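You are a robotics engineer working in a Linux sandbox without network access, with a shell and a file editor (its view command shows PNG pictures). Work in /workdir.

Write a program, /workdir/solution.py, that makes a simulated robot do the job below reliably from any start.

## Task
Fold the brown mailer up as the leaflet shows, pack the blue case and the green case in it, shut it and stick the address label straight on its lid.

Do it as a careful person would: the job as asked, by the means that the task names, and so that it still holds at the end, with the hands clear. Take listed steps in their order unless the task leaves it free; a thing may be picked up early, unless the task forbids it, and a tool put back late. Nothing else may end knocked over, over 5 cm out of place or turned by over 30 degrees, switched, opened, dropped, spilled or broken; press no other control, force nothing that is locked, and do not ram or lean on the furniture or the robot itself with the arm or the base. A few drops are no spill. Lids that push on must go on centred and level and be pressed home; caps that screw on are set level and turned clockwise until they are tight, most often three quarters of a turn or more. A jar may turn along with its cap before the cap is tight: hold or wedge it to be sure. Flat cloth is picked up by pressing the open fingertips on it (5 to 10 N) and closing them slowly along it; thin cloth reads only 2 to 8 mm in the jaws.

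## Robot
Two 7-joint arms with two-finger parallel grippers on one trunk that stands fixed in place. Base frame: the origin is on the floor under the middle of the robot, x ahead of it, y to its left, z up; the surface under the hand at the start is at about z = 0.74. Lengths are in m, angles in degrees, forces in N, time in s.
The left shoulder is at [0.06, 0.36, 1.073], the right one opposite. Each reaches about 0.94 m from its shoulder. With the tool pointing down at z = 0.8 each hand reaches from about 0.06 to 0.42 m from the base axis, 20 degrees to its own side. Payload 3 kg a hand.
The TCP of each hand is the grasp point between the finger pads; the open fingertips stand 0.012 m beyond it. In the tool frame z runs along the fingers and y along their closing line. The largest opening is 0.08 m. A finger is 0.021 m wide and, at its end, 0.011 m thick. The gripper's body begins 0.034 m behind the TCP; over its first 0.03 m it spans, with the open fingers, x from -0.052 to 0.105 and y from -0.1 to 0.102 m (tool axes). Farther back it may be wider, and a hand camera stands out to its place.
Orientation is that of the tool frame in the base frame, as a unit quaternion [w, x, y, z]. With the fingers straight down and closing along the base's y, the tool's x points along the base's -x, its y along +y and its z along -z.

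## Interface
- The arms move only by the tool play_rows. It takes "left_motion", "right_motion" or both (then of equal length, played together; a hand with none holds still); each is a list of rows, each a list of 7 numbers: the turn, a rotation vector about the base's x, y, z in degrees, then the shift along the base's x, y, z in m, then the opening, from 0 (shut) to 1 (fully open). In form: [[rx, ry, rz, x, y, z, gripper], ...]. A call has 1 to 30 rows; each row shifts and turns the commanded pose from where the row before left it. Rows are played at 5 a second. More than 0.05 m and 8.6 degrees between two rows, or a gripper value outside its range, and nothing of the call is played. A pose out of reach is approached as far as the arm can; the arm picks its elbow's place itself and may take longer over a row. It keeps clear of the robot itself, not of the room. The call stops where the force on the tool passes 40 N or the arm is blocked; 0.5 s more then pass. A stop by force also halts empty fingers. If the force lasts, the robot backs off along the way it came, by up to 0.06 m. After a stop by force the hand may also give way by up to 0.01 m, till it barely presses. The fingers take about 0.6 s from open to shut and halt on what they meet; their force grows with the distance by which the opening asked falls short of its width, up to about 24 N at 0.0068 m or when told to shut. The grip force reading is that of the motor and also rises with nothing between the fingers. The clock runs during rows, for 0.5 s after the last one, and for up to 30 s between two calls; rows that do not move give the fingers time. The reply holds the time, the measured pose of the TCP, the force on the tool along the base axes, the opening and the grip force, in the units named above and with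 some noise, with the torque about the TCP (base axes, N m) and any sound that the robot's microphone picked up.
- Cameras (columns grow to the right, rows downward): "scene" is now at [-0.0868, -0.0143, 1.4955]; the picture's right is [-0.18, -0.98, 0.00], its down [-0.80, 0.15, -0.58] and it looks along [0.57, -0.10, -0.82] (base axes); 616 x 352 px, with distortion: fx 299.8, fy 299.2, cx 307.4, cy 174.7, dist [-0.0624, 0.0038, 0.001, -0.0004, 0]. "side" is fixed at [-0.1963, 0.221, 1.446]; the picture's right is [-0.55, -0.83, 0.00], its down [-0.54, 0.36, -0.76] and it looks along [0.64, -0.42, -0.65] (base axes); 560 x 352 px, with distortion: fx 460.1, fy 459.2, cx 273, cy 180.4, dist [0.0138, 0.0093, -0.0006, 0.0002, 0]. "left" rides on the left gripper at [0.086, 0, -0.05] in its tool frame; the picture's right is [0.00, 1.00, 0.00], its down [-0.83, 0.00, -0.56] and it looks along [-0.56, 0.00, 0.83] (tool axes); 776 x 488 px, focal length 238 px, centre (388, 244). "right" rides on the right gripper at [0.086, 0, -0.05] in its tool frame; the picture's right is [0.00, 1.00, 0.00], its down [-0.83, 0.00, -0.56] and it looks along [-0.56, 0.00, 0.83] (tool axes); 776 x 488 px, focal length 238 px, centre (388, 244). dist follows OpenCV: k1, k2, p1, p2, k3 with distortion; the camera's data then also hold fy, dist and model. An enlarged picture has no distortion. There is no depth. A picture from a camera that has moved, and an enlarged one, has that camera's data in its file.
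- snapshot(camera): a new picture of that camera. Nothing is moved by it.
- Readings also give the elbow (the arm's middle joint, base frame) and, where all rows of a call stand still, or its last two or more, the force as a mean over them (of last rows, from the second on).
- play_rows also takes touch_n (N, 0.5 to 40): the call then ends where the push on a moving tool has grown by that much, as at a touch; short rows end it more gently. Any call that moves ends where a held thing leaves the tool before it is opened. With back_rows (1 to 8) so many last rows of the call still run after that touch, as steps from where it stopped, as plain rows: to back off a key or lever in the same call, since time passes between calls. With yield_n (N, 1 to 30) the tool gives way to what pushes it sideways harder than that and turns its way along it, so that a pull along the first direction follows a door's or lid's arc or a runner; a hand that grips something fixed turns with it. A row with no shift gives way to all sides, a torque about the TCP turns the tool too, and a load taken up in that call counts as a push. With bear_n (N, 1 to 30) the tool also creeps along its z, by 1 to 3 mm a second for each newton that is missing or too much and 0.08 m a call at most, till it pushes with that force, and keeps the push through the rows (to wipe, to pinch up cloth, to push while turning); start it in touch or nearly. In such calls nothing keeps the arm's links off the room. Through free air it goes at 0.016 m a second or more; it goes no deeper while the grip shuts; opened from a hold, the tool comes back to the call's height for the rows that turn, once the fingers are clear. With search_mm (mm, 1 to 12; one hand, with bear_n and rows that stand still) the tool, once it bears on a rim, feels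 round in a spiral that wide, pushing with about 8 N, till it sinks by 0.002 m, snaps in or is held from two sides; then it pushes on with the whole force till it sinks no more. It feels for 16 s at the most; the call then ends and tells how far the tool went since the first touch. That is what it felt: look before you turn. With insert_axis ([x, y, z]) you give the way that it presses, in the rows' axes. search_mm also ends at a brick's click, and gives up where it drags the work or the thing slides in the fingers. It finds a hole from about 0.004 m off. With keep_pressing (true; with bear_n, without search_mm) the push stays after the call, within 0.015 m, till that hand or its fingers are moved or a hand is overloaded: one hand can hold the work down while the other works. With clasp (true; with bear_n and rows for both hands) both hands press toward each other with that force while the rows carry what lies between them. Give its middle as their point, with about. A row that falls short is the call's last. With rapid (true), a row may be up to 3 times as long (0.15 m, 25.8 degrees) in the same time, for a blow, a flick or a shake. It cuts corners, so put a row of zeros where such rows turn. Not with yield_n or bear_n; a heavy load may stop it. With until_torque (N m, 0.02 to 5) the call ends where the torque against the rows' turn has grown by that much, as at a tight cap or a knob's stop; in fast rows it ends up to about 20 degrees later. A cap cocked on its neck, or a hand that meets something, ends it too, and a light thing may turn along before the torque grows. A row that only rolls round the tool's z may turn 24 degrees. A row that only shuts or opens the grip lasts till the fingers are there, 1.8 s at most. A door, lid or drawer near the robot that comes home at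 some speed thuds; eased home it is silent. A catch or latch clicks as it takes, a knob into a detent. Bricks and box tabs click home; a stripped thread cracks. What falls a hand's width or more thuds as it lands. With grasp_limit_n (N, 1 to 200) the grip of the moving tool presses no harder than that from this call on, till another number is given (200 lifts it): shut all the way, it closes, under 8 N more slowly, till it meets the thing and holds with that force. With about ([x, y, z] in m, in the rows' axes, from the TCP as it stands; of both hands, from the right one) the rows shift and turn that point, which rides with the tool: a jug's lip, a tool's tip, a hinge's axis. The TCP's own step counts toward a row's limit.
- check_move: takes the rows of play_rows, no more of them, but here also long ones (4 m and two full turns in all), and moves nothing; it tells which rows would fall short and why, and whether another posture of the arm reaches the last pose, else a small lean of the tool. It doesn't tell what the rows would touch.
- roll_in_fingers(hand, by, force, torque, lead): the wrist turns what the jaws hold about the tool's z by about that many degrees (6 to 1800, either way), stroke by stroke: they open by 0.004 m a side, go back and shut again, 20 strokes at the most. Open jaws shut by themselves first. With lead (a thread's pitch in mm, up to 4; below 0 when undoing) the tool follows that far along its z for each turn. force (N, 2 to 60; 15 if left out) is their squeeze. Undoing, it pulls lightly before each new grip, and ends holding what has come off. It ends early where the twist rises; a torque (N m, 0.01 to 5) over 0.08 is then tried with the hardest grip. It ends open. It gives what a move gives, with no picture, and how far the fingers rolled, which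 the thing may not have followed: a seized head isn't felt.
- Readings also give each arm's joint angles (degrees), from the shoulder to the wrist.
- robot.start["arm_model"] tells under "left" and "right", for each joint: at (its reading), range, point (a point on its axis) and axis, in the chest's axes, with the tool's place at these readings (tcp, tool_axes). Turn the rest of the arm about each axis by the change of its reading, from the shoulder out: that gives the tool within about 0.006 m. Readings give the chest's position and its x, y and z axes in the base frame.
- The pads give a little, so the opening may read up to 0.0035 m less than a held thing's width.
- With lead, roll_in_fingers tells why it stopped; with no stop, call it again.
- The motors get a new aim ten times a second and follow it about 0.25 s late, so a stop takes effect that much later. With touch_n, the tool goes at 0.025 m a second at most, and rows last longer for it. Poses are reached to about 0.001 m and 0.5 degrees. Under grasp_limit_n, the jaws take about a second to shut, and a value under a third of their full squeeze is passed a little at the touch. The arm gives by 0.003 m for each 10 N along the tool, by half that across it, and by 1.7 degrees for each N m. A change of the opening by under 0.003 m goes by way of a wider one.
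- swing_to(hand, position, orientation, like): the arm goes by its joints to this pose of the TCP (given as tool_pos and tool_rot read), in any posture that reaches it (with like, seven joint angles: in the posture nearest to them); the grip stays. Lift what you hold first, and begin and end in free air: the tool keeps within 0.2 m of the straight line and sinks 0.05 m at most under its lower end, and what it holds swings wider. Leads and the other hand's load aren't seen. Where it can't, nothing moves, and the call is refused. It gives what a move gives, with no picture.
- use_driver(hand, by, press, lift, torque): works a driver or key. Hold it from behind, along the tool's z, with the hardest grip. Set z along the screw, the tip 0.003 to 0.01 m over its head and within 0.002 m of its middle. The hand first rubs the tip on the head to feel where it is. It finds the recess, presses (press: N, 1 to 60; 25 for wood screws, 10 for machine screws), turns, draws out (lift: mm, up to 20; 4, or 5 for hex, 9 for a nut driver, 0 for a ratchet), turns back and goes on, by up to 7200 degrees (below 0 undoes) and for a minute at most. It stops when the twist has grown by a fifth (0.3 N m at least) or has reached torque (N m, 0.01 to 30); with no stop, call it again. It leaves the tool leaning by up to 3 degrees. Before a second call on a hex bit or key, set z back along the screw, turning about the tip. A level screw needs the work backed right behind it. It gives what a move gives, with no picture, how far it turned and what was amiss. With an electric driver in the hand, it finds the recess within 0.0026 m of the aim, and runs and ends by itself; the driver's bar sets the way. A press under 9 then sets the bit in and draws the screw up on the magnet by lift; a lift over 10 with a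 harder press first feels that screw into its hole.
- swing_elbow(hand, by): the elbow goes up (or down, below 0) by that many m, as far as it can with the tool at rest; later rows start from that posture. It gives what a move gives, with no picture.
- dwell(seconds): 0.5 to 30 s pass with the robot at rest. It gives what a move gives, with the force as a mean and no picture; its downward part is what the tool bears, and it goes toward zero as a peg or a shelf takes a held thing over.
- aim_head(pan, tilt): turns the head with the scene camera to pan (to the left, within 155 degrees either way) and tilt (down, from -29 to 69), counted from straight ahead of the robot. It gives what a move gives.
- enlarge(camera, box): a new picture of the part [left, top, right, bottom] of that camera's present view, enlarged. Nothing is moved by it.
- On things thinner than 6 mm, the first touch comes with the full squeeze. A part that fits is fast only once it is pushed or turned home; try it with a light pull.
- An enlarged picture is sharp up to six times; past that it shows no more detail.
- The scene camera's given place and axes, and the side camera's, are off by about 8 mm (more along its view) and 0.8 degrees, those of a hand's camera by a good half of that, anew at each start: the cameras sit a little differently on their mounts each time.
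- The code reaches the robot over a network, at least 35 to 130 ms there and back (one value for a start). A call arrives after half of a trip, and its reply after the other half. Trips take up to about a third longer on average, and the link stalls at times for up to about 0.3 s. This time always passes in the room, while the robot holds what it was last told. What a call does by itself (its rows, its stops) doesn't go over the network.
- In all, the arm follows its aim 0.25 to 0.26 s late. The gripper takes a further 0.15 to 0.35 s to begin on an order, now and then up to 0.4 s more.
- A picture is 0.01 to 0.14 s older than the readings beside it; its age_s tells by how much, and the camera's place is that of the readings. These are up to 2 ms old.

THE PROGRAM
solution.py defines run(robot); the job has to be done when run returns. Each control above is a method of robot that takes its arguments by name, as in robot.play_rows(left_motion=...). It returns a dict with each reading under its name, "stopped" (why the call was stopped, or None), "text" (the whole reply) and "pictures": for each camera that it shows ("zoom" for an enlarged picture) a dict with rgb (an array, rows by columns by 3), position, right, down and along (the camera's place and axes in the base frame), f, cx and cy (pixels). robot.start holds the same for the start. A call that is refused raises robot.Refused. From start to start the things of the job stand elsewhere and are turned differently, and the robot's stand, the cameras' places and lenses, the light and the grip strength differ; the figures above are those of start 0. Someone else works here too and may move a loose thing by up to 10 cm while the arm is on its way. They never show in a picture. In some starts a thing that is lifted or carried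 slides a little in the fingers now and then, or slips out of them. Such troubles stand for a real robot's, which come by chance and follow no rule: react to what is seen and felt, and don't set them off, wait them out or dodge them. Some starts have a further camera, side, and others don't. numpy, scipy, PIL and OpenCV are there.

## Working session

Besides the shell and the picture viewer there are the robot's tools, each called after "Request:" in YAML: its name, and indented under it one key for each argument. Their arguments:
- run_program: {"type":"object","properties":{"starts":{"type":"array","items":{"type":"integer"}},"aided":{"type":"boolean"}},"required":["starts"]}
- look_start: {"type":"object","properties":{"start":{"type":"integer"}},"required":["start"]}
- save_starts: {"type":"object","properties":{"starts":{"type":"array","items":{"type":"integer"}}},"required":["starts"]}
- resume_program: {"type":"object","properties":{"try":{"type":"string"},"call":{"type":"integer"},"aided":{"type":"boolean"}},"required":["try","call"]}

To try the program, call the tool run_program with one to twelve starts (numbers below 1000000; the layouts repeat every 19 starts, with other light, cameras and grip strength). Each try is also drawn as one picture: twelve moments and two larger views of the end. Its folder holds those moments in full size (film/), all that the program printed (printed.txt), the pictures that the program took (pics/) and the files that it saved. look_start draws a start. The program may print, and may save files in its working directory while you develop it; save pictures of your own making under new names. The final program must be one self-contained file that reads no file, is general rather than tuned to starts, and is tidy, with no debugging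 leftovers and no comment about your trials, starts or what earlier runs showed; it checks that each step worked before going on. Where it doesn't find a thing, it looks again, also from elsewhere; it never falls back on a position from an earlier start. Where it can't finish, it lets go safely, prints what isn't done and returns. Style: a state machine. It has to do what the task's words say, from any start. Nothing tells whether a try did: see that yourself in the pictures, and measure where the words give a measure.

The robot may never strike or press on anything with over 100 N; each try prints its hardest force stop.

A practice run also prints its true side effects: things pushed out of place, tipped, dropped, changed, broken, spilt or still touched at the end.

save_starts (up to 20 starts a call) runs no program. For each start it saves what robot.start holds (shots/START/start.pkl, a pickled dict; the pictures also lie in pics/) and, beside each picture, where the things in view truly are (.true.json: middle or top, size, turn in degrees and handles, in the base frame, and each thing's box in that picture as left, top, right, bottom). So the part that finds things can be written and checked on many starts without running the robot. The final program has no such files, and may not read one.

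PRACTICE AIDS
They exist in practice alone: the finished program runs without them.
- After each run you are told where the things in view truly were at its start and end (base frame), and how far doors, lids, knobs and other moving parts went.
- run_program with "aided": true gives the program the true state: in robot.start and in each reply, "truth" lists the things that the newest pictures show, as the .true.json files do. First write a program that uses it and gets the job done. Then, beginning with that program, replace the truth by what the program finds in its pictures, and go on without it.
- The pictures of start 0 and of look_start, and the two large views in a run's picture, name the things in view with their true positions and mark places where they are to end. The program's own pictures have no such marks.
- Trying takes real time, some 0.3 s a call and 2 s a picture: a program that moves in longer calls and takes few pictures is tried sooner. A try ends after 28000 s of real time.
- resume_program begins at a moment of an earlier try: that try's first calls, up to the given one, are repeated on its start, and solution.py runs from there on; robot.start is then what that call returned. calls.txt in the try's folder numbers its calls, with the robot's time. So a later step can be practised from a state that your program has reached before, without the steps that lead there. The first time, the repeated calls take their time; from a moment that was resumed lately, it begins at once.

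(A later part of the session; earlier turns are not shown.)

```bash
cd /workdir/dev; cat job.py
```

```text
# ---------------------------------------------------------------- the job

class Bench:
    """Where there is room for each stage of the work, reckoned from the mat's front right corner (m).

    The leaflet stands behind the mat, a wall and the feeder to its right, and tall fixtures beside its front left corner.
    """

    def __init__(self, front, right, label):
        near = max(0.36, np.clip(0.5, front + 0.04, front + 0.06))
        easy = max(near, 0.47)
        feeder = label.point((0, 50, 0))[1] + 0.06 * (abs(cos(label.yaw)) + abs(sin(label.yaw)))

        def place(x, from_right, yaw=-90):
            return Site(vec(x, right + from_right, TABLE), yaw)

        self.wall = right - 0.015
        self.turning = place(max(near, front + 0.085), np.interp(near, [0.36, 0.43], [0.53, 0.48]))
        self.walls = place(near, max(feeder - right + 0.23, np.interp(near, [0.36, 0.43, 0.5, 0.55], [0.55, 0.48, 0.48, 0.43])),
                           np.interp(near, [0.5, 0.55], [-90, -98]))
        nearer = max(0, near - front - 0.074)
        self.overhang = place(near - nearer, max(feeder + 0.23, self.walls.origin[1] - 1.8 * max(0, nearer - 0.02)) - right, self.walls.yaw)
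        self.ends = {"right": place(easy, np.clip(feeder - right + 0.335, 0.48, 0.555)), "left": place(easy, 0.47)}
        self.slots = [place(easy + behind, 0.755, 90) for behind in (0.155, 0.235)]
        self.fixtures = np.array([place(front + behind, 0.879).origin for behind in np.linspace(0.06, 0.13, 4)])

    def room(self, pose):
        """The gap between an upright hand and the tall fixtures, in mm."""
        outline = [(0, y, 0) for y in np.linspace(-0.09, 0.09, 7)] + [(x, 0, 0) for x in (-0.03, 0.03, 0.06, 0.09)]
        return np.linalg.norm((pose.p + outline @ pose.R.T)[:, None, :2] - self.fixtures[:, :2], axis=2).min() / MM - 33


class State(Enum):
    SURVEY = "finding the things"
    CLEAR = "clearing the cases off the work place"
    ARRANGE = "drawing the blank's front wall over the bench's edge"
    FRONT_FLAP = "raising the front wall"
    PLACE = "pushing the blank to its place"
    TUCK_FLAP = "raising the tuck flap"
    BACK_WALL = "standing the back wall up"
    FRONT_WALL = "standing the front wall up"
    RIGHT_EARS = "folding the right ears in"
    RIGHT_FLAP = "raising the right side"
    NUDGE = "setting the back wall upright"
    RIGHT_WALL = "rolling the right side in"
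    TRIM = "keeping the back wall upright"
    LEFT_EARS = "folding the left ears in"
    LEFT_FLAP = "raising the left side"
    LEFT_WALL = "rolling the left side in"
    PACK = "packing the cases"
    LEFT_WING = "folding the lid's left wing"
    RIGHT_WING = "folding the lid's right wing"
    SQUARE = "setting the front wall upright"
    TUCK = "creasing the tuck"
    SHUT = "shutting the lid"
    HOME = "pressing the lid home"
    LABEL = "sticking the label on"
    PRESS = "pressing the label down"
    DONE = "done"


class Job:
    """Each state does one step and checks it. It returns the state to go to, or None for the next one."""

    ATTEMPTS = 6
    VIEWPOINTS = ((0.50, 0.26, 8, -4), (0.38, 0.40, -8, 4), (0.56, 0.34, 0, 0))  # of the hands (m) and the head (degrees)

    def __init__(self, robot):
        self.robot, self.hands = robot, Hands(robot)
        self.eyes = Eyes(robot, self.hands)
        left, right = self.left, self.right = [Worker(self.hands, self.eyes, hand) for hand in HANDS]
        self.troubles = Trouble, robot.Refused
        self.viewpoints = cycle(self.VIEWPOINTS)
        self.bench = self.label = None
        self.packed = []
        self.attempt = 0
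        self.steps = {
            State.SURVEY: self.survey, State.CLEAR: self.clear, State.ARRANGE: lambda: self.arrange(self.bench.overhang, 9),
            State.FRONT_FLAP: self.raise_front, State.PLACE: lambda: self.arrange(self.bench.walls, 25), State.TUCK_FLAP: self.raise_tuck,
            State.BACK_WALL: self.stand_back_wall, State.FRONT_WALL: self.stand_front_wall,
            State.RIGHT_EARS: partial(self.fold_ears, right), State.RIGHT_FLAP: partial(self.raise_side, right), State.NUDGE: self.nudge,
            State.RIGHT_WALL: partial(self.roll_side, right), State.TRIM: self.trim,
            State.LEFT_EARS: partial(self.fold_ears, left), State.LEFT_FLAP: partial(self.raise_side, left),
            State.LEFT_WALL: partial(self.roll_side, left),
            State.PACK: self.pack, State.LEFT_WING: partial(self.fold_wing, left), State.RIGHT_WING: partial(self.fold_wing, right),
            State.SQUARE: self.square, State.TUCK: self.crease_tuck, State.SHUT: self.shut, State.HOME: self.press_home,
            State.LABEL: self.stick_label, State.PRESS: self.press_label}

    def run(self, state=State.SURVEY):
        order, entered = list(State), []
        while state is not State.DONE and entered.count(state) < self.ATTEMPTS:
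            entered.append(state)
            self.attempt = entered.count(state)
            try:
                state = self.steps[state]() or order[order.index(state) + 1]
                self.eyes.settle()
            except self.troubles as trouble:
                print(f"Trouble {state.value}: {trouble}")
                with suppress(*self.troubles):
                    self.recover(trouble)
        self.withdraw()
        left_over = [step.value for step in order[order.index(state):-1]]
        print("Not done: " + "; ".join(left_over) if left_over else "The mailer is folded, packed, shut and labelled.")

    def recover(self, trouble):
        for worker in (self.left, self.right):
            if not worker.holding:
                worker.draw_off()
        if isinstance(trouble, Lost):
            self.look_elsewhere()

    def look_elsewhere(self):
        ahead, aside, *head = next(self.viewpoints)
        self.left.rest(ahead, aside)
        self.right.rest(ahead, aside)
        self.eyes.turn_head(*head)
        if self.bench:
            self.eyes.recover_mailer()

    def withdraw(self):
        for worker in (self.left, self.right):
            try:
                worker.rest()
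            except self.troubles:
                with suppress(*self.troubles):
                    worker.draw_off()

    def expect(self, name, least):
        self.eyes.check_mailer()
        if self.eyes.angles[name] < least:
            raise Trouble(f"the {name} stands at only {self.eyes.angles[name]:.0f} degrees")

    def by_attempt(self, *choices):
        return choices[(self.attempt - 1) % len(choices)]

    def steady(self, worker, part=None):
        """Has the other hand hold the mailer for this one: by that part, or else the left hand by its flap and the right by its wall."""
        holder, usual = (self.left, "flap") if worker is self.right else (self.right, "wall")
        worker.let_go()
        if holder.holding in ("base", "lid"):
            worker.rest()
        holder.hold(part or usual)

    # ---- making room

    def survey(self):
        if self.attempt == 1:
            self.left.rest()
            self.right.rest()
        self.eyes.survey()
        self.bench = Bench(*self.eyes.mat * MM, self.eyes.label)
        self.hands.arms["right"].wall = self.bench.wall

    def take_case(self, colour, offsets, goal):
        """Takes the case in a grip that leaves the hand room and lets it go on to the goal. Returns the grip's offset."""
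        with suppress(Lost):
            self.eyes.find_case(colour)
        case, arm = self.eyes.cases[colour], self.hands.arms["left"]

        def way(heading, offset):
            pose, later = (site.grip((offset, 0, z), DOWN, OUTWARD, 0) for site, z in ((Site(case.origin, heading), 3), (goal, 50)))
            return [self.left.overhead(pose), pose, later, self.left.overhead(later)]

        def find():
            seen = self.eyes.find_case(colour)
            return Site(seen.origin, heading + wrap(seen.yaw - heading, 180))

        grips = [(heading, offset) for heading in (case.yaw, case.yaw + 180) for offset in offsets]
        for heading, offset in sorted(grips, key=lambda grip: abs(grip[1]) / 20 - min(self.bench.room(way(*grip)[1]), 20) - 2 * sin(grip[0])):
            if arm.postures(way(heading, offset)):
                self.left.take_case(Site(case.origin, heading), find, offset, way(heading, offset)[2])
                return offset
        raise Trouble(f"the {colour} case is out of reach")

    def clear(self):
        def distance(colour, slot):
            return np.linalg.norm(self.eyes.cases[colour].origin - slot.origin)

        def waiting():
            return [colour for colour in CASES if min(distance(colour, slot) for slot in self.bench.slots) > 12 * MM]

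        def room(move):
            colour, slot = move
            other = self.eyes.cases[CASES[colour == CASES[0]]]
            return min(np.linalg.norm(other.point((x, 0, 0)) - slot.point((y, 0, 0))) for x in (-23, 23) for y in (-23, 0, 23))

        for _ in CASES:
            if waiting():
                colour, slot = max(((colour, slot) for colour in waiting() for slot in self.bench.slots), key=room)
                self.left.park_case(slot, self.take_case(colour, (0, -36, 36), slot))
                self.eyes.cases[colour] = slot
                self.eyes.find_case(colour)
        if waiting():
            raise Trouble("a case is not where it was put")

    def arrange(self, goal, within):
        """Drags and turns the blank to that site, within so many mm."""
        self.eyes.check_mailer()
        for _ in range(10):
            by = wrap(goal.yaw - self.eyes.site.yaw)
            shift = (self.bench.turning if abs(by) > 35 else goal).point(MIDDLE) - self.eyes.site.point(MIDDLE)
            if abs(shift[0]) < within * MM and abs(shift[1]) < max(12, within) * MM and abs(by) < 3 + within / 9:
                return
            for worker in (self.left, self.right):
                if worker.holding or worker is self.left and np.linalg.norm(shift) > 60 * MM:
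                    worker.rest()
            if np.linalg.norm(shift) > 60 * MM:
                ahead = np.clip(0.45 - self.eyes.site.point(MIDDLE)[0] - shift[0] / 2, 0, 0.07)
                drag(self.hands, self.eyes, {self.right: vec(ahead, 0, 0) - unit(shift) * 30 * MM}, shift / DRAGGED, 0)
            else:
                by = np.clip(by / DRAGGED, -80, 80)
                apart = turn(UP, -by / 2) @ vec(0, 0.105, 0)
                drag(self.hands, self.eyes, {self.right: -apart, self.left: apart}, shift / DRAGGED, by)
        raise Trouble("the blank does not come to its place")

    def make_room(self, worker):
        """Draws the mailer by its left flap to where this hand has room at its end."""
        goal = self.bench.ends[worker.hand]
        for _ in range(3):
            shift = goal.origin - self.eyes.site.origin
            if abs(shift[0]) < 20 * MM and -20 * MM < shift[1] * worker.side < 8 * MM and abs(wrap(goal.yaw - self.eyes.site.yaw)) < 7:
                return
            self.left.let_go()
            self.right.rest()
            self.left.draw(goal)

    # ---- folding

    def lifter(self, part):
        """The hand that has room to raise the front wall and the tuck; the other one pins that part down."""
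        lifter, holder = (self.left, self.right) if self.bench.walls.origin[0] < 0.4 else (self.right, self.left)
        if holder.holding != part:
            lifter.rest()
        holder.hold(part)
        return lifter

    def raise_front(self):
        lifter = self.lifter("base")
        if np.linalg.norm(self.eyes.site.origin - self.bench.overhang.origin) > 25 * MM:
            return State.ARRANGE
        lifter.raise_flap(FRONT_WALL, self.by_attempt(7, 9, 5.5, 12), GENTLE)
        self.expect("front wall", 22)

    def raise_tuck(self):
        """A flap that slips off the pad keeps a slight bend, which gives the pad a better hold the next time."""
        part, lift = self.by_attempt(("lid", BRISK), ("base", GENTLE))
        for newtons in (4.5, 6):
            self.lifter(part).raise_flap(TUCK_FLAP, newtons, lift)
            self.eyes.check_mailer()
            if self.eyes.angles["tuck flap"] > 22:
                return
        raise Trouble("the tuck flap did not stay up")

    def stand_back_wall(self):
        self.steady(self.right)
        if self.eyes.angles["back wall"] < 50:
            if self.eyes.angles["tuck flap"] < 16:
                return State.TUCK_FLAP
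            self.right.draw_back_wall()
            self.expect("back wall", 50)
        self.right.crease_wall(1)
        self.expect("back wall", 72)

    def stand_front_wall(self):
        self.make_room(self.right)
        self.steady(self.right)
        self.right.crease_wall(-1)
        self.expect("front wall", 72)

    def fold_ears(self, worker):
        self.make_room(worker)
        for end, name in ((-1, "front ear"), (1, "back ear")):
            if self.eyes.angles[f"{worker.hand} {name}"] < 70:
                self.steady(worker)
                worker.fold_ear(end)
                self.expect(f"{worker.hand} {name}", 70)

    def raise_side(self, worker):
        self.steady(worker)
        worker.raise_flap(SIDE_FLAP, *self.by_attempt((4, GENTLE), (4, BRISK), (3, BRISK), (5, GENTLE), (5, BRISK), (3, GENTLE)))
        self.eyes.check_mailer()
        if sum(worker.side_angles()) < 24:
            raise Trouble("the side flap did not stay up")

    def nudge(self):
        """The first side catches both walls by their ears, so these have to be nearly upright then."""
        self.steady(self.right)
        self.right.nudge_back_wall()
        self.expect("back wall", 76 if self.attempt < 3 else 60)

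    def roll_side(self, worker):
        self.steady(worker)
        clicked = worker.roll_side()
        self.eyes.check_mailer()
        if not clicked and sum(worker.side_angles()) < 255:
            raise Trouble("the tab did not click home")

    def trim(self):
        if self.eyes.angles["back wall"] < 80:
            self.nudge()

    # ---- packing, shutting, labelling

    def pack(self):
        def in_box():
            return self.eyes.share_in_box(colour) > 0.65

        for colour in CASES[len(self.packed):]:
            self.steady(self.left)
            if self.attempt == 1 or not in_box():
                self.take_case(colour, (0,), self.left.site)
                self.left.pack_case()
                if not in_box():
                    raise Trouble(f"the {colour} case is not in the box")
            self.packed.append(colour)

    def fold_wing(self, worker):
        self.steady(worker, "wall's front" if worker is self.right else "wall")
        worker.fold_wing()
        self.expect(f"{worker.hand} lid wing", 86 if self.attempt < 3 else 75)

    def square(self):
        """Only an upright front wall holds the tuck."""
        if self.eyes.angles["front wall"] < 82:
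            self.steady(self.right, "wall's edge")
            self.right.square_front_wall()
            self.expect("front wall", 80 if self.attempt < 3 else 0)

    def crease_tuck(self):
        self.steady(self.right, "wall's edge")
        self.right.crease_tuck()
        self.expect("tuck flap", 35)

    def shut(self):
        self.steady(self.right, "wall's edge")
        if self.eyes.slopes()[1] < 150:
            if self.eyes.slopes()[1] > 118:
                self.right.reopen_lid()
            self.right.tuck_in(*self.right.tip_lid())
            self.expect("lid", 150 - self.eyes.slopes()[0])

    def press_home(self):
        self.steady(self.right, "wall's edge")
        self.right.press_lid()
        self.eyes.check_mailer()
        if self.eyes.slopes()[1] < 150:
            return State.SHUT
        if self.eyes.slopes()[1] < 172:
            raise Trouble("the lid does not go home")

    def stick_label(self):
        self.left.rest()
        if self.attempt > 1:
            with suppress(Lost):
                self.label = self.eyes.find_stuck_label()
        if not self.label:
            self.right.lay_label(self.right.take_label(self.eyes.find_label))
            self.right.rest()
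            self.label = self.eyes.find_stuck_label()

    def press_label(self):
        self.right.press_label(self.label)
        self.right.rest()
        self.label = self.eyes.find_stuck_label()
        if self.eyes.slopes()[1] < 168:
            return State.SHUT


def run(robot):
    Job(robot).run()
```

```bash
cd /workdir/dev; cat kin.py shape.py dbg.py consts.py e50.py obst.py stub.py mk.sh
```

```text
class Arm:
    """Kinematics of one arm, used to choose postures with the elbow up, off the joints' limits and off the wall."""

    EASY = np.radians([0, 0, 15, 110, 0, 70, -45])
    WEIGHTS = vec(0.15, 0.1, 0.3, 0, 0.2, 0.1, 0.1)
    MARGINS = np.radians([25, 25, 25, 15, 25, 25, 25])
    WALL_MARGIN = 0.06

    def __init__(self, hand, model, reply):
        self.wall = -np.inf
        chest, axes = np.array(reply["chest position"]), np.array(reply["chest axes"]).T
        self.at = np.radians(model["at"])
        self.low, self.high = np.radians(model["range"]).T
        self.points = chest + np.array(model["point"]) @ axes.T
        self.axes = np.array([unit(axes @ axis) for axis in model["axis"]])
        self.tcp = chest + axes @ model["tcp"]
        self.tool = Rotation.from_matrix(axes @ np.array(model["tool_axes"]).T).as_matrix()
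        self.cover(1 if hand == "right" else -1)

    def cover(self, side):
        """Covers the arm with balls; each is moved by the joints before its link."""
        points, axes = self.points, self.axes
        wrist = points[5] - axes[5] * ((points[5] - points[4]) @ axes[5])
        forearm = axes[4] * np.sign(axes[4] @ (wrist - points[3]))
        bulge = axes[5] * side

        def tool(*at):
            return self.tcp + self.tool @ at

        rods = [(2, points[1], points[2], 0.06), (3, points[3] - 0.06 * axes[3], points[3] + 0.06 * axes[3], 0.06),
                (4, wrist - 0.33 * forearm, wrist - 0.2 * forearm, 0.06), (5, wrist - 0.2 * forearm + 0.07 * bulge, wrist + 0.085 * bulge, 0.045),
                (5, wrist + 0.06 * bulge, wrist, 0.052), (6, wrist, tool(0, 0, -0.21), 0.052), (7, tool(0, 0, -0.25), tool(0, 0, -0.13), 0.045),
                (7, tool(0, -0.078, -0.07), tool(0, 0.078, -0.07), 0.035), (7, tool(-0.038, 0, -0.065), tool(0.095, 0, -0.067), 0.02)]
        self.links = np.repeat([link for link, *_ in rods], 7)
        self.centres = np.vstack([np.linspace(a, b, 7) for _, a, b, _ in rods])
        self.radii = np.repeat([radius for *_, radius in rods], 7)

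    def chain(self, q):
        """The tool's pose, the balls' centres, and the joints' points and axes at these angles."""
        turns, shifts = [np.eye(3)], [np.zeros(3)]
        for point, step in zip(self.points, Rotation.from_rotvec(self.axes * (q - self.at)[:, None]).as_matrix()):
            shifts.append(shifts[-1] + turns[-1] @ (point - step @ point))
            turns.append(turns[-1] @ step)
        turns, shifts = np.array(turns), np.array(shifts)
        return (Pose(turns[7] @ self.tcp + shifts[7], turns[7] @ self.tool, 0),
                np.einsum("nij,nj->ni", turns[self.links], self.centres) + shifts[self.links],
                np.einsum("nij,nj->ni", turns[:7], self.points) + shifts[:7], np.einsum("nij,nj->ni", turns[:7], self.axes))

    def balls(self, q):
        return self.chain(q)[1]

    def discomfort(self, q, balls):
        """How far a posture is from the easy one, and how near to the joints' limits and to the wall."""
        return (self.WEIGHTS * (q - self.EASY), 3 * np.maximum(0, self.MARGINS - np.minimum(q - self.low, self.high - q)),
                15 * np.maximum(0, self.wall + self.WALL_MARGIN + self.radii - balls[:, 1]) * (self.links < 7))

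    def strain(self, q):
        return np.sum(np.concatenate(self.discomfort(q, self.balls(q))) ** 2)

    def solve(self, pose, seed):
        """A comfortable posture near `seed` that reaches the pose, or None."""
        moved = np.arange(7) < self.links[:, None]

        def residuals(q):
            tool, balls, _, _ = self.chain(q)
            return np.concatenate([(tool.p - pose.p) * 300, np.radians(turn_between(pose.R, tool.R)) * 60, [q[2] - seed[2]], *self.discomfort(q, balls)])

        def slopes(q):
            tool, balls, points, axes = self.chain(q)
            _, crowded, walled = self.discomfort(q, balls)
            sideways = np.cross(axes, balls[:, None] - points)[..., 1] * moved * (walled > 0)[:, None]
            return np.vstack([np.cross(axes, tool.p - points).T * 300, axes.T * 60, np.eye(7)[2], np.diag(self.WEIGHTS),
                              3 * np.diag((crowded > 0) * np.sign(2 * q - self.low - self.high)), -15 * sideways])

        fit = least_squares(residuals, np.clip(seed, self.low + 0.07, self.high - 0.07), slopes,
                            bounds=(self.low + 0.06, self.high - 0.06), max_nfev=40, ftol=1e-3)
        return fit.x if np.linalg.norm(fit.fun[:6]) < 0.5 else None

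    def follow(self, q, path):
        """The postures on the way from pose to pose with the least motion, or None if the arm can't follow."""
        way = [q]
        for pose in path:
            for _ in range(60):
                tool, _, points, axes = self.chain(way[-1])
                error = np.r_[pose.p - tool.p, np.radians(turn_between(tool.R, pose.R)) / 4]
                size = np.linalg.norm(error)
                if size < 2 * MM:
                    break
                slopes = np.vstack([np.cross(axes, tool.p - points).T, axes.T / 4])
                way.append(np.clip(way[-1] + np.linalg.pinv(slopes) @ error * min(1, 0.025 / size), self.low + 0.05, self.high - 0.05))
            else:
                return None
        return way

    def postures(self, path):
        """The postures in which to begin a path, each after the worst strain on the way, the best first."""
        found = []
        for key in {1, len(path) // 2, len(path) - 1} if len(path) > 1 else {0}:
            for elbow, twist, roll in ((0, 0, -140), (-10, 0, -45), (30, 0, -45), (0, 0, 60), (10, 110, -45), (10, -70, -140)):
                q = self.solve(path[key], np.radians([20, 20, elbow, 110, twist, 55, roll]))
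                before = q is not None and self.follow(q, path[:key][::-1])
                after = before and self.follow(q, path[key + 1:])
                if after:
                    found.append((max(self.strain(passed) for passed in before + after), before[-1]))
        return sorted(found, key=lambda posture: posture[0])

    def effort(self, path):
        return min((strain for strain, _ in self.postures(path)), default=np.inf)

    def wall_gap(self, q):
        return ((self.balls(q)[:, 1] - self.radii).min() - self.wall) / MM

    def gap(self, q, other, other_q):
        """The least distance to the other arm, in mm."""
        return (np.linalg.norm(self.balls(q)[:, None] - other.balls(other_q), axis=2) - self.radii[:, None] - other.radii).min() / MM


# ---------------------------------------------------------------- the mailer (mm; x along the base, y toward the lid)

CARD = 3.0
HINGE_Z = CARD / 2
WALL_Y = 45.6        # front and back creases
WALL = 58.0          # height of the walls
RIM_Z = WALL + CARD
EAR_X = 80.0
SIDE_X = 83.2        # creases of the outer side walls
FLAP_X = 204.5       # ends of the side flaps
LID = 87.6
WING_X = 72.0
TUCK_Y = WALL_Y + WALL + LID
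TUCK = 50.8
MIDDLE = (0, 30, 0)  # the flat blank needs least room when it turns about this point

LABEL_X = 19.0       # the label's place on the lid
LABEL_THIRD = 22.0   # the label bends at its thirds
FEEDER_Z = 75.0


@dataclass
class Flap:
    """A flap of the flat blank: a point of its crease, where it points, its length, and the angles that raising it leaves."""
    crease: np.ndarray
    outward: np.ndarray
    length: float
    raised: dict

    def at(self, out, up):
        return self.crease + self.outward * out + UP * up


FRONT_WALL = Flap(vec(60, -WALL_Y, 0), FRONT, WALL, {"front wall": 35})
TUCK_FLAP = Flap(vec(37, TUCK_Y, 0), BACK, TUCK, {"tuck flap": 38, "lid": 0, "back wall": 0})
SIDE_FLAP = Flap(vec(FLAP_X - 60, 0, 0), OUTWARD, 63, {"outer wall": 0, "wall top": 15, "inner wall": 20})
SIDE_PARTS = tuple(SIDE_FLAP.raised)
CASES = ("blue", "green")
CASE_SIZE = (98.0, 52.0, 16.0)


import sys,pickle,builtins,copy,time,traceback
np.set_printoptions(precision=1,suppress=True,linewidth=220)
class D: log=None; state=''; looks=[]; n=0; pics=[]; told={}; T=[]; PEEK={}; E=None
def log(*a):
    D.log=D.log or open('log.txt','w'); builtins.print(*a,file=D.log,flush=True)
def print(*a):
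    log('PRINT',*a)
    if not str(a[0]).startswith('Trouble'): builtins.print(str(a[0])[:60])
def short(n): return {'lid':'lid','tuck flap':'tuck'}.get(n,''.join(w[0] for w in n.split()))
def angs(A): return ' '.join('%s=%.0f'%(short(k),v) for k,v in A.items() if abs(v)>2)
def parts(T): return {t['name'][13:]:t for t in T if t['name'].startswith('brown mailer')}
class Spy:
    def __init__(s,r): s.r=r; s.start=r.start; s.Refused=r.Refused; s.last=r.start
    def __getattr__(s,n):
        def f(**k):
            D.n+=1; fr=sys._getframe(1); names=[]
            while fr and fr.f_code.co_name!='run':
                if fr.f_code.co_name not in('move','move_both','play','swing_to','<lambda>','<listcomp>'): names.append('%s:%d'%(fr.f_code.co_name,fr.f_lineno))
                fr=fr.f_back
            try: r=getattr(s.r,n)(**k)
            except s.r.Refused as e: log(D.n,n,names[:2],'REFUSED',str(e)[:300]); raise
            if n in('snapshot','enlarge'): D.pics.append((D.n,next(iter(r['pictures'])))); D.T=D.T+(r.get('truth') or []); return r
            s.last=r; S=getattr(D.E,'site',None) or Site(vec(0,0,.74),0); t='%d t%.0f %s'%(D.n,r['clock'],'<'.join(names[:2]))
            for h in HANDS:
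                if h+'_motion' in k or k.get('hand')==h or r['stopped']:
                    t+=' %s p%s F%s w%.1f'%(h[0].upper(),'[%.0f %.0f %.1f]'%tuple(S.local(np.array(r[h+'_tool_pos']))),S.components(np.array(r[h+'_force'])).round().astype(int),r[h+'_gripper_width']*1000)
                    if n=='swing_to' or r['stopped'] or r[h+'_joint angles'][3]>163: t+=' q%s'%np.round(r[h+'_joint angles']).astype(int)
            extra=[l[:260] for l in r['text'].split('\n') if l and not l.startswith(('clock','left_','right_','chest','head','truth'))]
            extra=[l for l in extra if r['stopped'] or any(w in l for w in('heard','reach','short','meet','itself'))]
            log(t,*extra)
            who=names[0].split(':')[0] if names else ''
            if who in D.PEEK and 'truth' in s.start and n=='play_rows' and (who!='raise_flap' or 'bear_n' in k and D.state!='FRONT_FLAP'):
                D.n+=1; N=parts(s.r.snapshot(camera='left' if 'left_motion' in k else 'right').get('truth') or [])
                log('  PEEK #%d'%D.n,' '.join('%s=%s'%(short(k),N[k]['now']) for k in N if short(k) in D.PEEK[who].split()),'at %s %.1f'%(S.local(vec(*N['']['centre'])),wrap(N['']['yaw']-S.yaw)) if '' in N else '')
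            return r
        return f
def watch(name):
    f=getattr(Eyes,name)
    def g(s,*a):
        top=not getattr(D,'inside',0); D.inside=getattr(D,'inside',0)+1; out=None; t0=time.process_time(); by=sys._getframe(1).f_code.co_name; by=sys._getframe(2).f_code.co_name if by in('look','find','in_box') else by
        if top: D.pics=[]; D.T=[]; D.fits=[]; before=pickle.loads(pickle.dumps(dict(site=s.site and (s.site.origin,s.site.yaw),angles=s.angles,ranges=s.ranges,bent=s.bent,errors=s.cameras.errors,cov=s.cameras.covariance,balance=s.balance,mat=s.mat,cases={k:(v.origin,v.yaw) for k,v in s.cases.items()},label=s.label and (s.label.origin,s.label.yaw))))
        try: out=f(s,*a); return out
        except Trouble as e: out='LOST'; raise
        finally:
            D.inside-=1
            if top:
                D.looks.append(dict(kind=name,args=a,state=D.state,by=by,n=D.n,pics=D.pics,truth=D.T,before=before,reply={k:v for k,v in s.hands.reply.items() if k not in('pictures','truth','text')}))
                t='   %s %d #%d m%s cpu%.1f'%({'check_mailer':'look'}.get(name,name),len(D.looks)-1,D.n,'/'.join('%.2f'%m for m in D.fits[-3:]),time.process_time()-t0)
                if isinstance(out,str): t+=' LOST'
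                N=parts(D.T); D.err=''
                if s.site and name not in('find_case','find_label'):
                    t+=' @%.0f %.0f %.1f %s'%(*s.site.origin[:2]*1000,s.site.yaw,angs(s.angles))
                    if '' in N: e=np.r_[-s.site.local(vec(*N['']['centre']))[:2],wrap(s.site.yaw-N['']['yaw'])]; D.err+=' e%s'%e if abs(e).max()>1.6 else ''; D.err+=' tilt%d'%N['']['tilt'] if N['']['tilt']>1 else ''
                    D.err+=''.join(' %s:%s'%(short(k),v['now']) for k,v in N.items() if 'now' in v and abs(v['now']-s.angles[k])>5)
                    if D.err: t+=' TRUE'+D.err
                if isinstance(out,Site):
                    c=[x for x in D.T if x['name']==('case' if name=='find_case' else 'address label')]; t+=' %s %s %.1f'%(a[:1],out.origin[:2]*1000,out.yaw)
                    if c: c=min(c,key=lambda x:np.linalg.norm(x['centre'][:2]-out.origin[:2])); t+=' err %s %.1f z%.0f tilt%s'%(out.origin[:2]*1000-vec(*c['centre'][:2])*1000,wrap(out.yaw-c['yaw'],180),c['centre'][2]*1000-740,c['tilt'])
                    if name=='find_stuck_label': print('label on lid %s %.1f'%(s.site.local(out.origin)[:2],wrap(out.yaw-s.site.yaw,180)))
                if name=='share_in_box' and not isinstance(out,str): t+=' %s %.2f %s'%(a[0],out,{(*s.site.local(vec(*x['centre'])).round().astype(int).tolist(),round(wrap(x['yaw']-s.site.yaw,180)),x['tilt']) for x in D.T if x['name']=='case'})
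                if name=='survey': t+=' mat %s'%s.mat
                log(t)
    setattr(Eyes,name,g)
for _n in('survey','check_mailer','find_case','find_label','find_stuck_label','share_in_box'): watch(_n)
_fit=Cameras.fit
def fit(*a,**k): r=_fit(*a,**k); D.fits.append(r.matched); return r
Cameras.fit=fit
def run(robot):
    if 'arm_model' not in robot.start: robot.start['arm_model']=MODEL
    job=Job(Spy(robot)); D.E=job.eyes; D.model=robot.start['arm_model']
    def told(state,f):
        def g():
            D.state=state.name; log('=====',state.name,'call',D.n); D.err=''
            try: return f()
            finally:
                A=job.eyes.angles; S=job.eyes.site; new={k:v for k,v in A.items() if abs(v-D.told.get(k,0))>4}; D.told.update(new)
                log('PRINT %s t%.0f #%d'%(state.name,job.hands.reply['clock'],D.n),'@%.0f %.0f %.0f'%(*S.origin[:2]*1000,S.yaw) if S else '',' '.join('%s=%.0f'%(short(k),v) for k,v in new.items()),'TRUE'+D.err if D.err else '')
                pickle.dump(dict(looks=D.looks,model=D.model),open('looks.pkl','wb'))
        return g
    job.steps={k:told(k,f) for k,f in job.steps.items()}
    first=tweak(job)
    try:
        if first is not False: job.run(*[first] if first else [])
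    except Exception: log('PRINT CRASH',traceback.format_exc()); raise
def tweak(job): pass
LAYOUTS=[(0.268,-0.562,0.456,-0.49),(0.42,-0.518,0.675,-0.398),(0.368,-0.514,0.571,-0.422),(0.324,-0.514,0.498,-0.437),(0.224,-0.514,0.513,-0.339),(0.32,-0.566,0.416,-0.479),(0.524,-0.514,0.797,-0.39),(0.372,-0.562,0.434,-0.477),(0.424,-0.562,0.65,-0.473),(0.268,-0.614,0.549,-0.439),(0.42,-0.514,0.64,-0.358),(0.428,-0.514,0.561,-0.444),(0.42,-0.514,0.625,-0.434),(0.472,-0.562,0.661,-0.47),(0.276,-0.566,0.551,-0.466),(0.32,-0.614,0.603,-0.527),(0.424,-0.514,0.496,-0.402),(0.424,-0.518,0.515,-0.418),(0.416,-0.518,0.629,-0.439)]
MODEL={'left': {'at': [20.43, -3.72, 5.09, 125.94, 0.39, 57.77, 25.32], 'range': [[-164.0, 164.0], [-99.0, 99.0], [-164.0, 164.0], [6.0, 174.0], [-164.0, 164.0], [-33.0, 179.0], [-209.0, 119.0]], 'point': [[0.06, 0.36, 0.0], [0.06, 0.36, 0.0], [0.0408, 0.3672, 0.3153], [0.1151, 0.3317, 0.3207], [0.4483, 0.1735, 0.1856], [0.4483, 0.1735, 0.1856], [0.5278, 0.1359, 0.0786]], 'axis': [[0.0, 0.0, -1.0], [0.3491, 0.9371, 0.0], [0.0608, -0.0227, -0.9979], [0.4307, 0.9025, 0.0058], [-0.7647, 0.3615, 0.5334], [0.4274, 0.9041, 0.0], [0.0, 0.0, 1.0]], 'slides': [False, False, False, False, False, False, False], 'tcp': [0.5278, 0.1359, -0.0214], 'tool_axes': [[-1.0, -0.0003, 0.0], [-0.0003, 1.0, 0.0], [0.0, 0.0, -1.0]]}, 'right': {'at': [3.0, -0.87, 0.99, 130.07, 0.02, 50.8, 3.96], 'range': [[-164.0, 164.0], [-99.0, 99.0], [-164.0, 164.0], [6.0, 174.0], [-164.0, 164.0], [-33.0, 179.0], [-209.0, 119.0]], 'point': [[0.06, -0.36, 0.0], [0.06, -0.36, 0.0], [0.0552, -0.3603, 0.316], [0.1375, -0.3545, 0.3172], [0.4864, -0.3302, 0.1385], [0.4864, -0.3302, 0.1385], [0.5742, -0.3241, 0.0315]], 'axis': [[0.0, 0.0, 1.0], [-0.0524, 0.9986, 0.0], [-0.0152, -0.0008, 0.9999], [-0.0696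, 0.9976, -0.0003], [0.7731, 0.0538, -0.632], [-0.0694, 0.9976, 0.0], [0.0001, 0.0, -1.0]], 'slides': [False, False, False, False, False, False, False], 'tcp': [0.5742, -0.3241, -0.0685], 'tool_axes': [[-1.0, -0.0003, -0.0001], [-0.0003, 1.0, 0.0], [0.0001, 0.0, -1.0]]}}
D.PEEK={'raise_flap':'bw lid tuck row rwt riw low lwt liw','nudge_back_wall':'bw lid rbe'}
"""obstacle boxes of a layout; needs core+kin"""
from lay import things
import numpy as np
def boxes(k,right=None,front=None):
    B=[]
    for t in things(k):
        n=t['name']
        if n.startswith(('brown','case','address','guide pin','pin block')) or 'size' not in t or 'foot_top_z' not in t: continue
        z0,z1=t['foot_top_z']; y=np.radians(t['yaw']); R=np.array([[np.cos(y),-np.sin(y),0],[np.sin(y),np.cos(y),0],[0,0,1]]); c=np.r_[t['c'][:2],(z0+z1)/2]; h=np.r_[t['size'][:2],z1-z0]/2
        if n=='leaflet': continue
        if n=='label feeder': h[2]+=.001
        B.append((n,c,R,h))
    if not any(b[0]=='label feeder' for b in B):
        t=[t for t in things(k) if t['name']=='address label'][0]; y=np.radians(t['yaw']); R=np.array([[np.cos(y),-np.sin(y),0],[np.sin(y),np.cos(y),0],[0,0,1]]); B.append(('label feeder',np.r_[t['c'][:2],.7775]+R[:,1]*.05,R,np.array([.06,.059,.0385])))
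    a=np.radians(27); R=np.array([[np.cos(a),0,np.sin(a)],[0,1,0],[-np.sin(a),0,np.cos(a)]]); B.append(('leaflet',np.array([front+.38,right+.44,.74])+R[:,2]*.149,R,np.array([.002,.29,.149])))
    P=[t['c'] for t in things(k) if t['name']=='guide pin']
    if len(P)<2: P=[(front+d,right+.879) for d in(.07,.12)]
    for p in P: B.append(('pin',np.r_[p[:2],.79],np.eye(3),np.array([.006,.006,.049])))
    return B
def clearance(B,C,r):
    out={}
    for n,c,R,h in B:
        d=abs((C-c)@R)-h; g=(np.linalg.norm(np.maximum(d,0),axis=1)+np.minimum(d.max(1),0)-r)*1000; i=g.argmin()
        if n not in out or g[i]<out[n][0]: out[n]=(g[i],i)
    return out
ROD=['upper','elbow','fore','bulge','wrist','l6','l7','body','cam']
"""kinematic dry run of the whole job: python stub.py layouts"""
import pickle,sys,io,contextlib,multiprocessing as mp,traceback
from lay import things
from obst import boxes,clearance,ROD
for f in('core.py','kin.py','shape.py','fold.py','job.py','consts.py'): exec(compile(open('/workdir/dev/'+f).read(),f,'exec'))
def caller():
    fr=sys._getframe(2); out=[]
    while fr: out.append(fr.f_code.co_name); fr=fr.f_back
    return out
class R:
    class Refused(Exception): pass
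    def __init__(s,k):
        s.start=st=dict(pickle.load(open(f'/workdir/shots/{k}/start.pkl','rb'))); st['arm_model']=MODEL; s.s=dict(st,text='',stopped=None); s.A={h:Arm(h,MODEL[h],st) for h in HANDS}; s.notes={}; s.t=0
        s.q={h:np.radians(st[h+'_joint angles']) for h in HANDS}; s.P={h:s.A[h].chain(s.q[h])[0] for h in HANDS}; s.w={h:.08 for h in HANDS}; s.wall=LAYOUTS[k][1]-.015; s.A['right'].wall=s.wall; s.B=boxes(k,LAYOUTS[k][1],LAYOUTS[k][0]); s.out()
    def out(s):
        for h in HANDS:
            q=Rotation.from_matrix(s.P[h].R).as_quat(); s.s.update({h+'_tool_pos':s.P[h].p,h+'_tool_rot':[q[3],*q[:3]],h+'_gripper_width':s.w[h],h+'_joint angles':np.degrees(s.q[h]),h+'_force':[0,0,24*(getattr(s,'keep',0)==h)]})
        return dict(s.s)
    def note(s,what,v,h):
        c=caller(); n=[x for x in c if x in vars(Worker) and x not in('move','bear','land','carry','travel','approach','fly_over') or x=='drag']; k=(G.state[:8],h[0],n[0] if n else '',what)
        if V and k not in s.notes and what!='q4':
            fr=sys._getframe(1); ls=[]
            while fr: ls+=['%s:%d'%(fr.f_code.co_name,fr.f_lineno)]*(fr.f_code.co_filename=='fold.py' and fr.f_code.co_name!='move'); fr=fr.f_back
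            G.v.append('     ! %s %s %s q%s p%s'%(k,round(v),ls[:3],np.degrees(s.q[h]).round().astype(int),(s.P[h].p*1000).round().astype(int)))
        s.notes[k]=min(s.notes.get(k,999),v)
    def check(s,h):
        o=HANDS[h=='left']; g=s.A[h].gap(s.q[h],s.A[o],s.q[o]); w=s.A[h].wall_gap(s.q[h]); q4=np.degrees(s.q[h][3])
        if g<15: s.note('gap',g,h)
        for n,(v,i) in clearance(s.B,s.A[h].balls(s.q[h]),s.A[h].radii).items():
            if v<(30 if n=='pin' else 18) and not(n=='label feeder' and G.state=='LABEL' and i//7>6): s.note(n.split()[-1]+'/'+ROD[i//7],v,h)
        if w<3: s.note('wall',w,h)
        if q4>166: s.note('q4',-q4,h)
    def play_rows(s,**k):
        c=caller(); s.s['text']='click' if 'latch_side' in c else ''
        for h in HANDS:
            rows=k.get(h+'_motion',[]); assert len(rows)<=30
            if rows: s.t+=(.2*len(rows)+.6)/(1+('left_motion' in k and 'right_motion' in k))
            if rows and getattr(s,'keep',0)==h: s.keep=0
            if rows and k.get('keep_pressing'): s.keep=h
            for r in rows:
                assert np.linalg.norm(r[:3])<=8.6 and np.linalg.norm(r[3:6])<=0.05 and 0<=r[6]<=1,r
                s.P[h]=Pose(s.P[h].p+r[3:6],Rotation.from_rotvec(r[:3],degrees=True).as_matrix()@s.P[h].R,0); s.w[h]=max(r[6]*.08,.051 if {'take_case','carry'}&set(c) else .002)
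                q=s.A[h].follow(s.q[h],[s.P[h]])
                if q is None: s.note('REACH',0,h)
                else: s.q[h]=q[-1]
                s.check(h)
        return s.out()
    def swing_to(s,hand,position,orientation,like):
        s.t+=3; a=s.q[hand]
        if G.state.startswith(V): G.v.append('   %s %s swing %s'%(G.state,hand,np.degrees(np.radians(like)).round().astype(int)))
        for q in np.linspace(a,np.radians(like),10): s.q[hand]=q; s.check(hand)
        if abs(a-s.q[hand])[:6].max()>np.radians(130): s.note('bigswing',-np.degrees(abs(a-s.q[hand]).max()),hand)
        s.P[hand]=Pose(vec(*position),Rotation.from_quat([*orientation[1:],orientation[0]]).as_matrix(),0); return s.out()
class G: state=''
V=tuple(sys.argv[2].split(',')) if len(sys.argv)>2 else ()
class Eyes:
    def __init__(s,r,h):
        T=things(G.k); g=lambda n:[Site(vec(*t['c'][:2],TABLE),t['yaw']) for t in T if t['name']==n]
        s.site=g('brown mailer')[0]; s.cases=dict(zip(CASES,g('case'))); s.label=g('address label')[0]; G.E=s; s.n=0; s.mat=vec(*LAYOUTS[G.k][:2])*1000
        s.angles={p:0. for p in ['front wall','back wall','lid','tuck flap']+[h+' '+p for h in HANDS for p in('front ear','back ear','outer wall','wall top','inner wall','lid wing')]}
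    def check_mailer(s): s.n+=1
    def foresee(s,g,m=()): s.angles.update(g)
    def foresee_move(s,about,shift,by):
        o=about+shift*.93+turn(UP,by*.93)@(s.site.origin-about); s.site=Site(vec(*o[:2],TABLE),s.site.yaw+by*.93)
    def settle(s): pass
    def slopes(s): return s.angles['back wall'],s.angles['back wall']+s.angles['lid']
    def survey(s): pass
    def find_case(s,c): G.c=c; return s.cases[c]
    def share_in_box(s,c): return 1
    def find_label(s): return s.label
    def find_stuck_label(s): return Site(s.site.point((19,0,0)),s.site.yaw)
    label_place=find_stuck_label
_draw=Worker.draw
def draw(s,goal): _draw(s,goal); G.E.site=Site(goal.origin+vec(*DXY,0),goal.yaw+DYAW)
Worker.draw=draw
import os; DYAW=float(os.environ.get('DYAW',0)); DXY=eval(os.environ.get('DXY','0,0'))
_park=Worker.park_case
def park(s,place,o): _park(s,place,o); G.E.cases[G.c]=place
Worker.park_case=park
_sw=Hands.swing
def sw(s,hand,*path):
    try: return _sw(s,hand,*path)
    except Trouble:
        a=s.arms[hand]; o=HANDS[hand=='left']; P=a.postures(list(path)); G.v.append('   NOWAY %s %s now %s'%(hand,[p.p.round(3) for p in path],np.degrees(s.joints(hand)).round())+''.join('\n      %.1f %s gap %.0f wall %.0f'%(c,np.degrees(q).round(),a.gap(q,s.arms[o],s.joints(o)),a.wall_gap(q)) for c,q in P[:3])); raise KeyboardInterrupt
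Hands.swing=sw
def one(k):
    G.k=k; G.v=[]; r=R(k); o=io.StringIO()
    with contextlib.redirect_stdout(o):
        try:
            job=Job(r)
            def told(st,f):
                def g(): G.state=st.name; return f()
                return g
            job.steps={k:told(k,f) for k,f in job.steps.items()}; job.run()
        except KeyboardInterrupt: print('NOWAY',G.state,G.v[-1])
        except Exception: traceback.print_exc(file=o)
    if V: return '\n'.join([str(k)]+G.v)
    return '%d t%.0f looks %d %s  %s'%(k,r.t,G.E.n,o.getvalue().strip()[:600].replace('The mailer is folded, packed, shut and labelled.','ok'),'; '.join('%s %.0f'%(' '.join(a),abs(v) if a[3] in('q4','bigswing') else v) for a,v in r.notes.items()))
with mp.Pool(2) as p:
    for s in p.imap(one,eval(sys.argv[1])): print(s,flush=True)
#!/bin/bash
# mk.sh [extra.py] : debug build;  mk.sh final : tidy build
cd /workdir/dev
if [ "$1" = final ]; then cat core.py kin.py shape.py sight.py eyes.py fold.py job.py > ../solution.py
else cat core.py kin.py shape.py sight.py eyes.py fold.py job.py dbg.py consts.py "$@" > ../solution.py; fi
python -c "exec(compile(open('/workdir/solution.py').read(),'s','exec'))"; python -m pyflakes ../solution.py 2>/dev/null | head
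```

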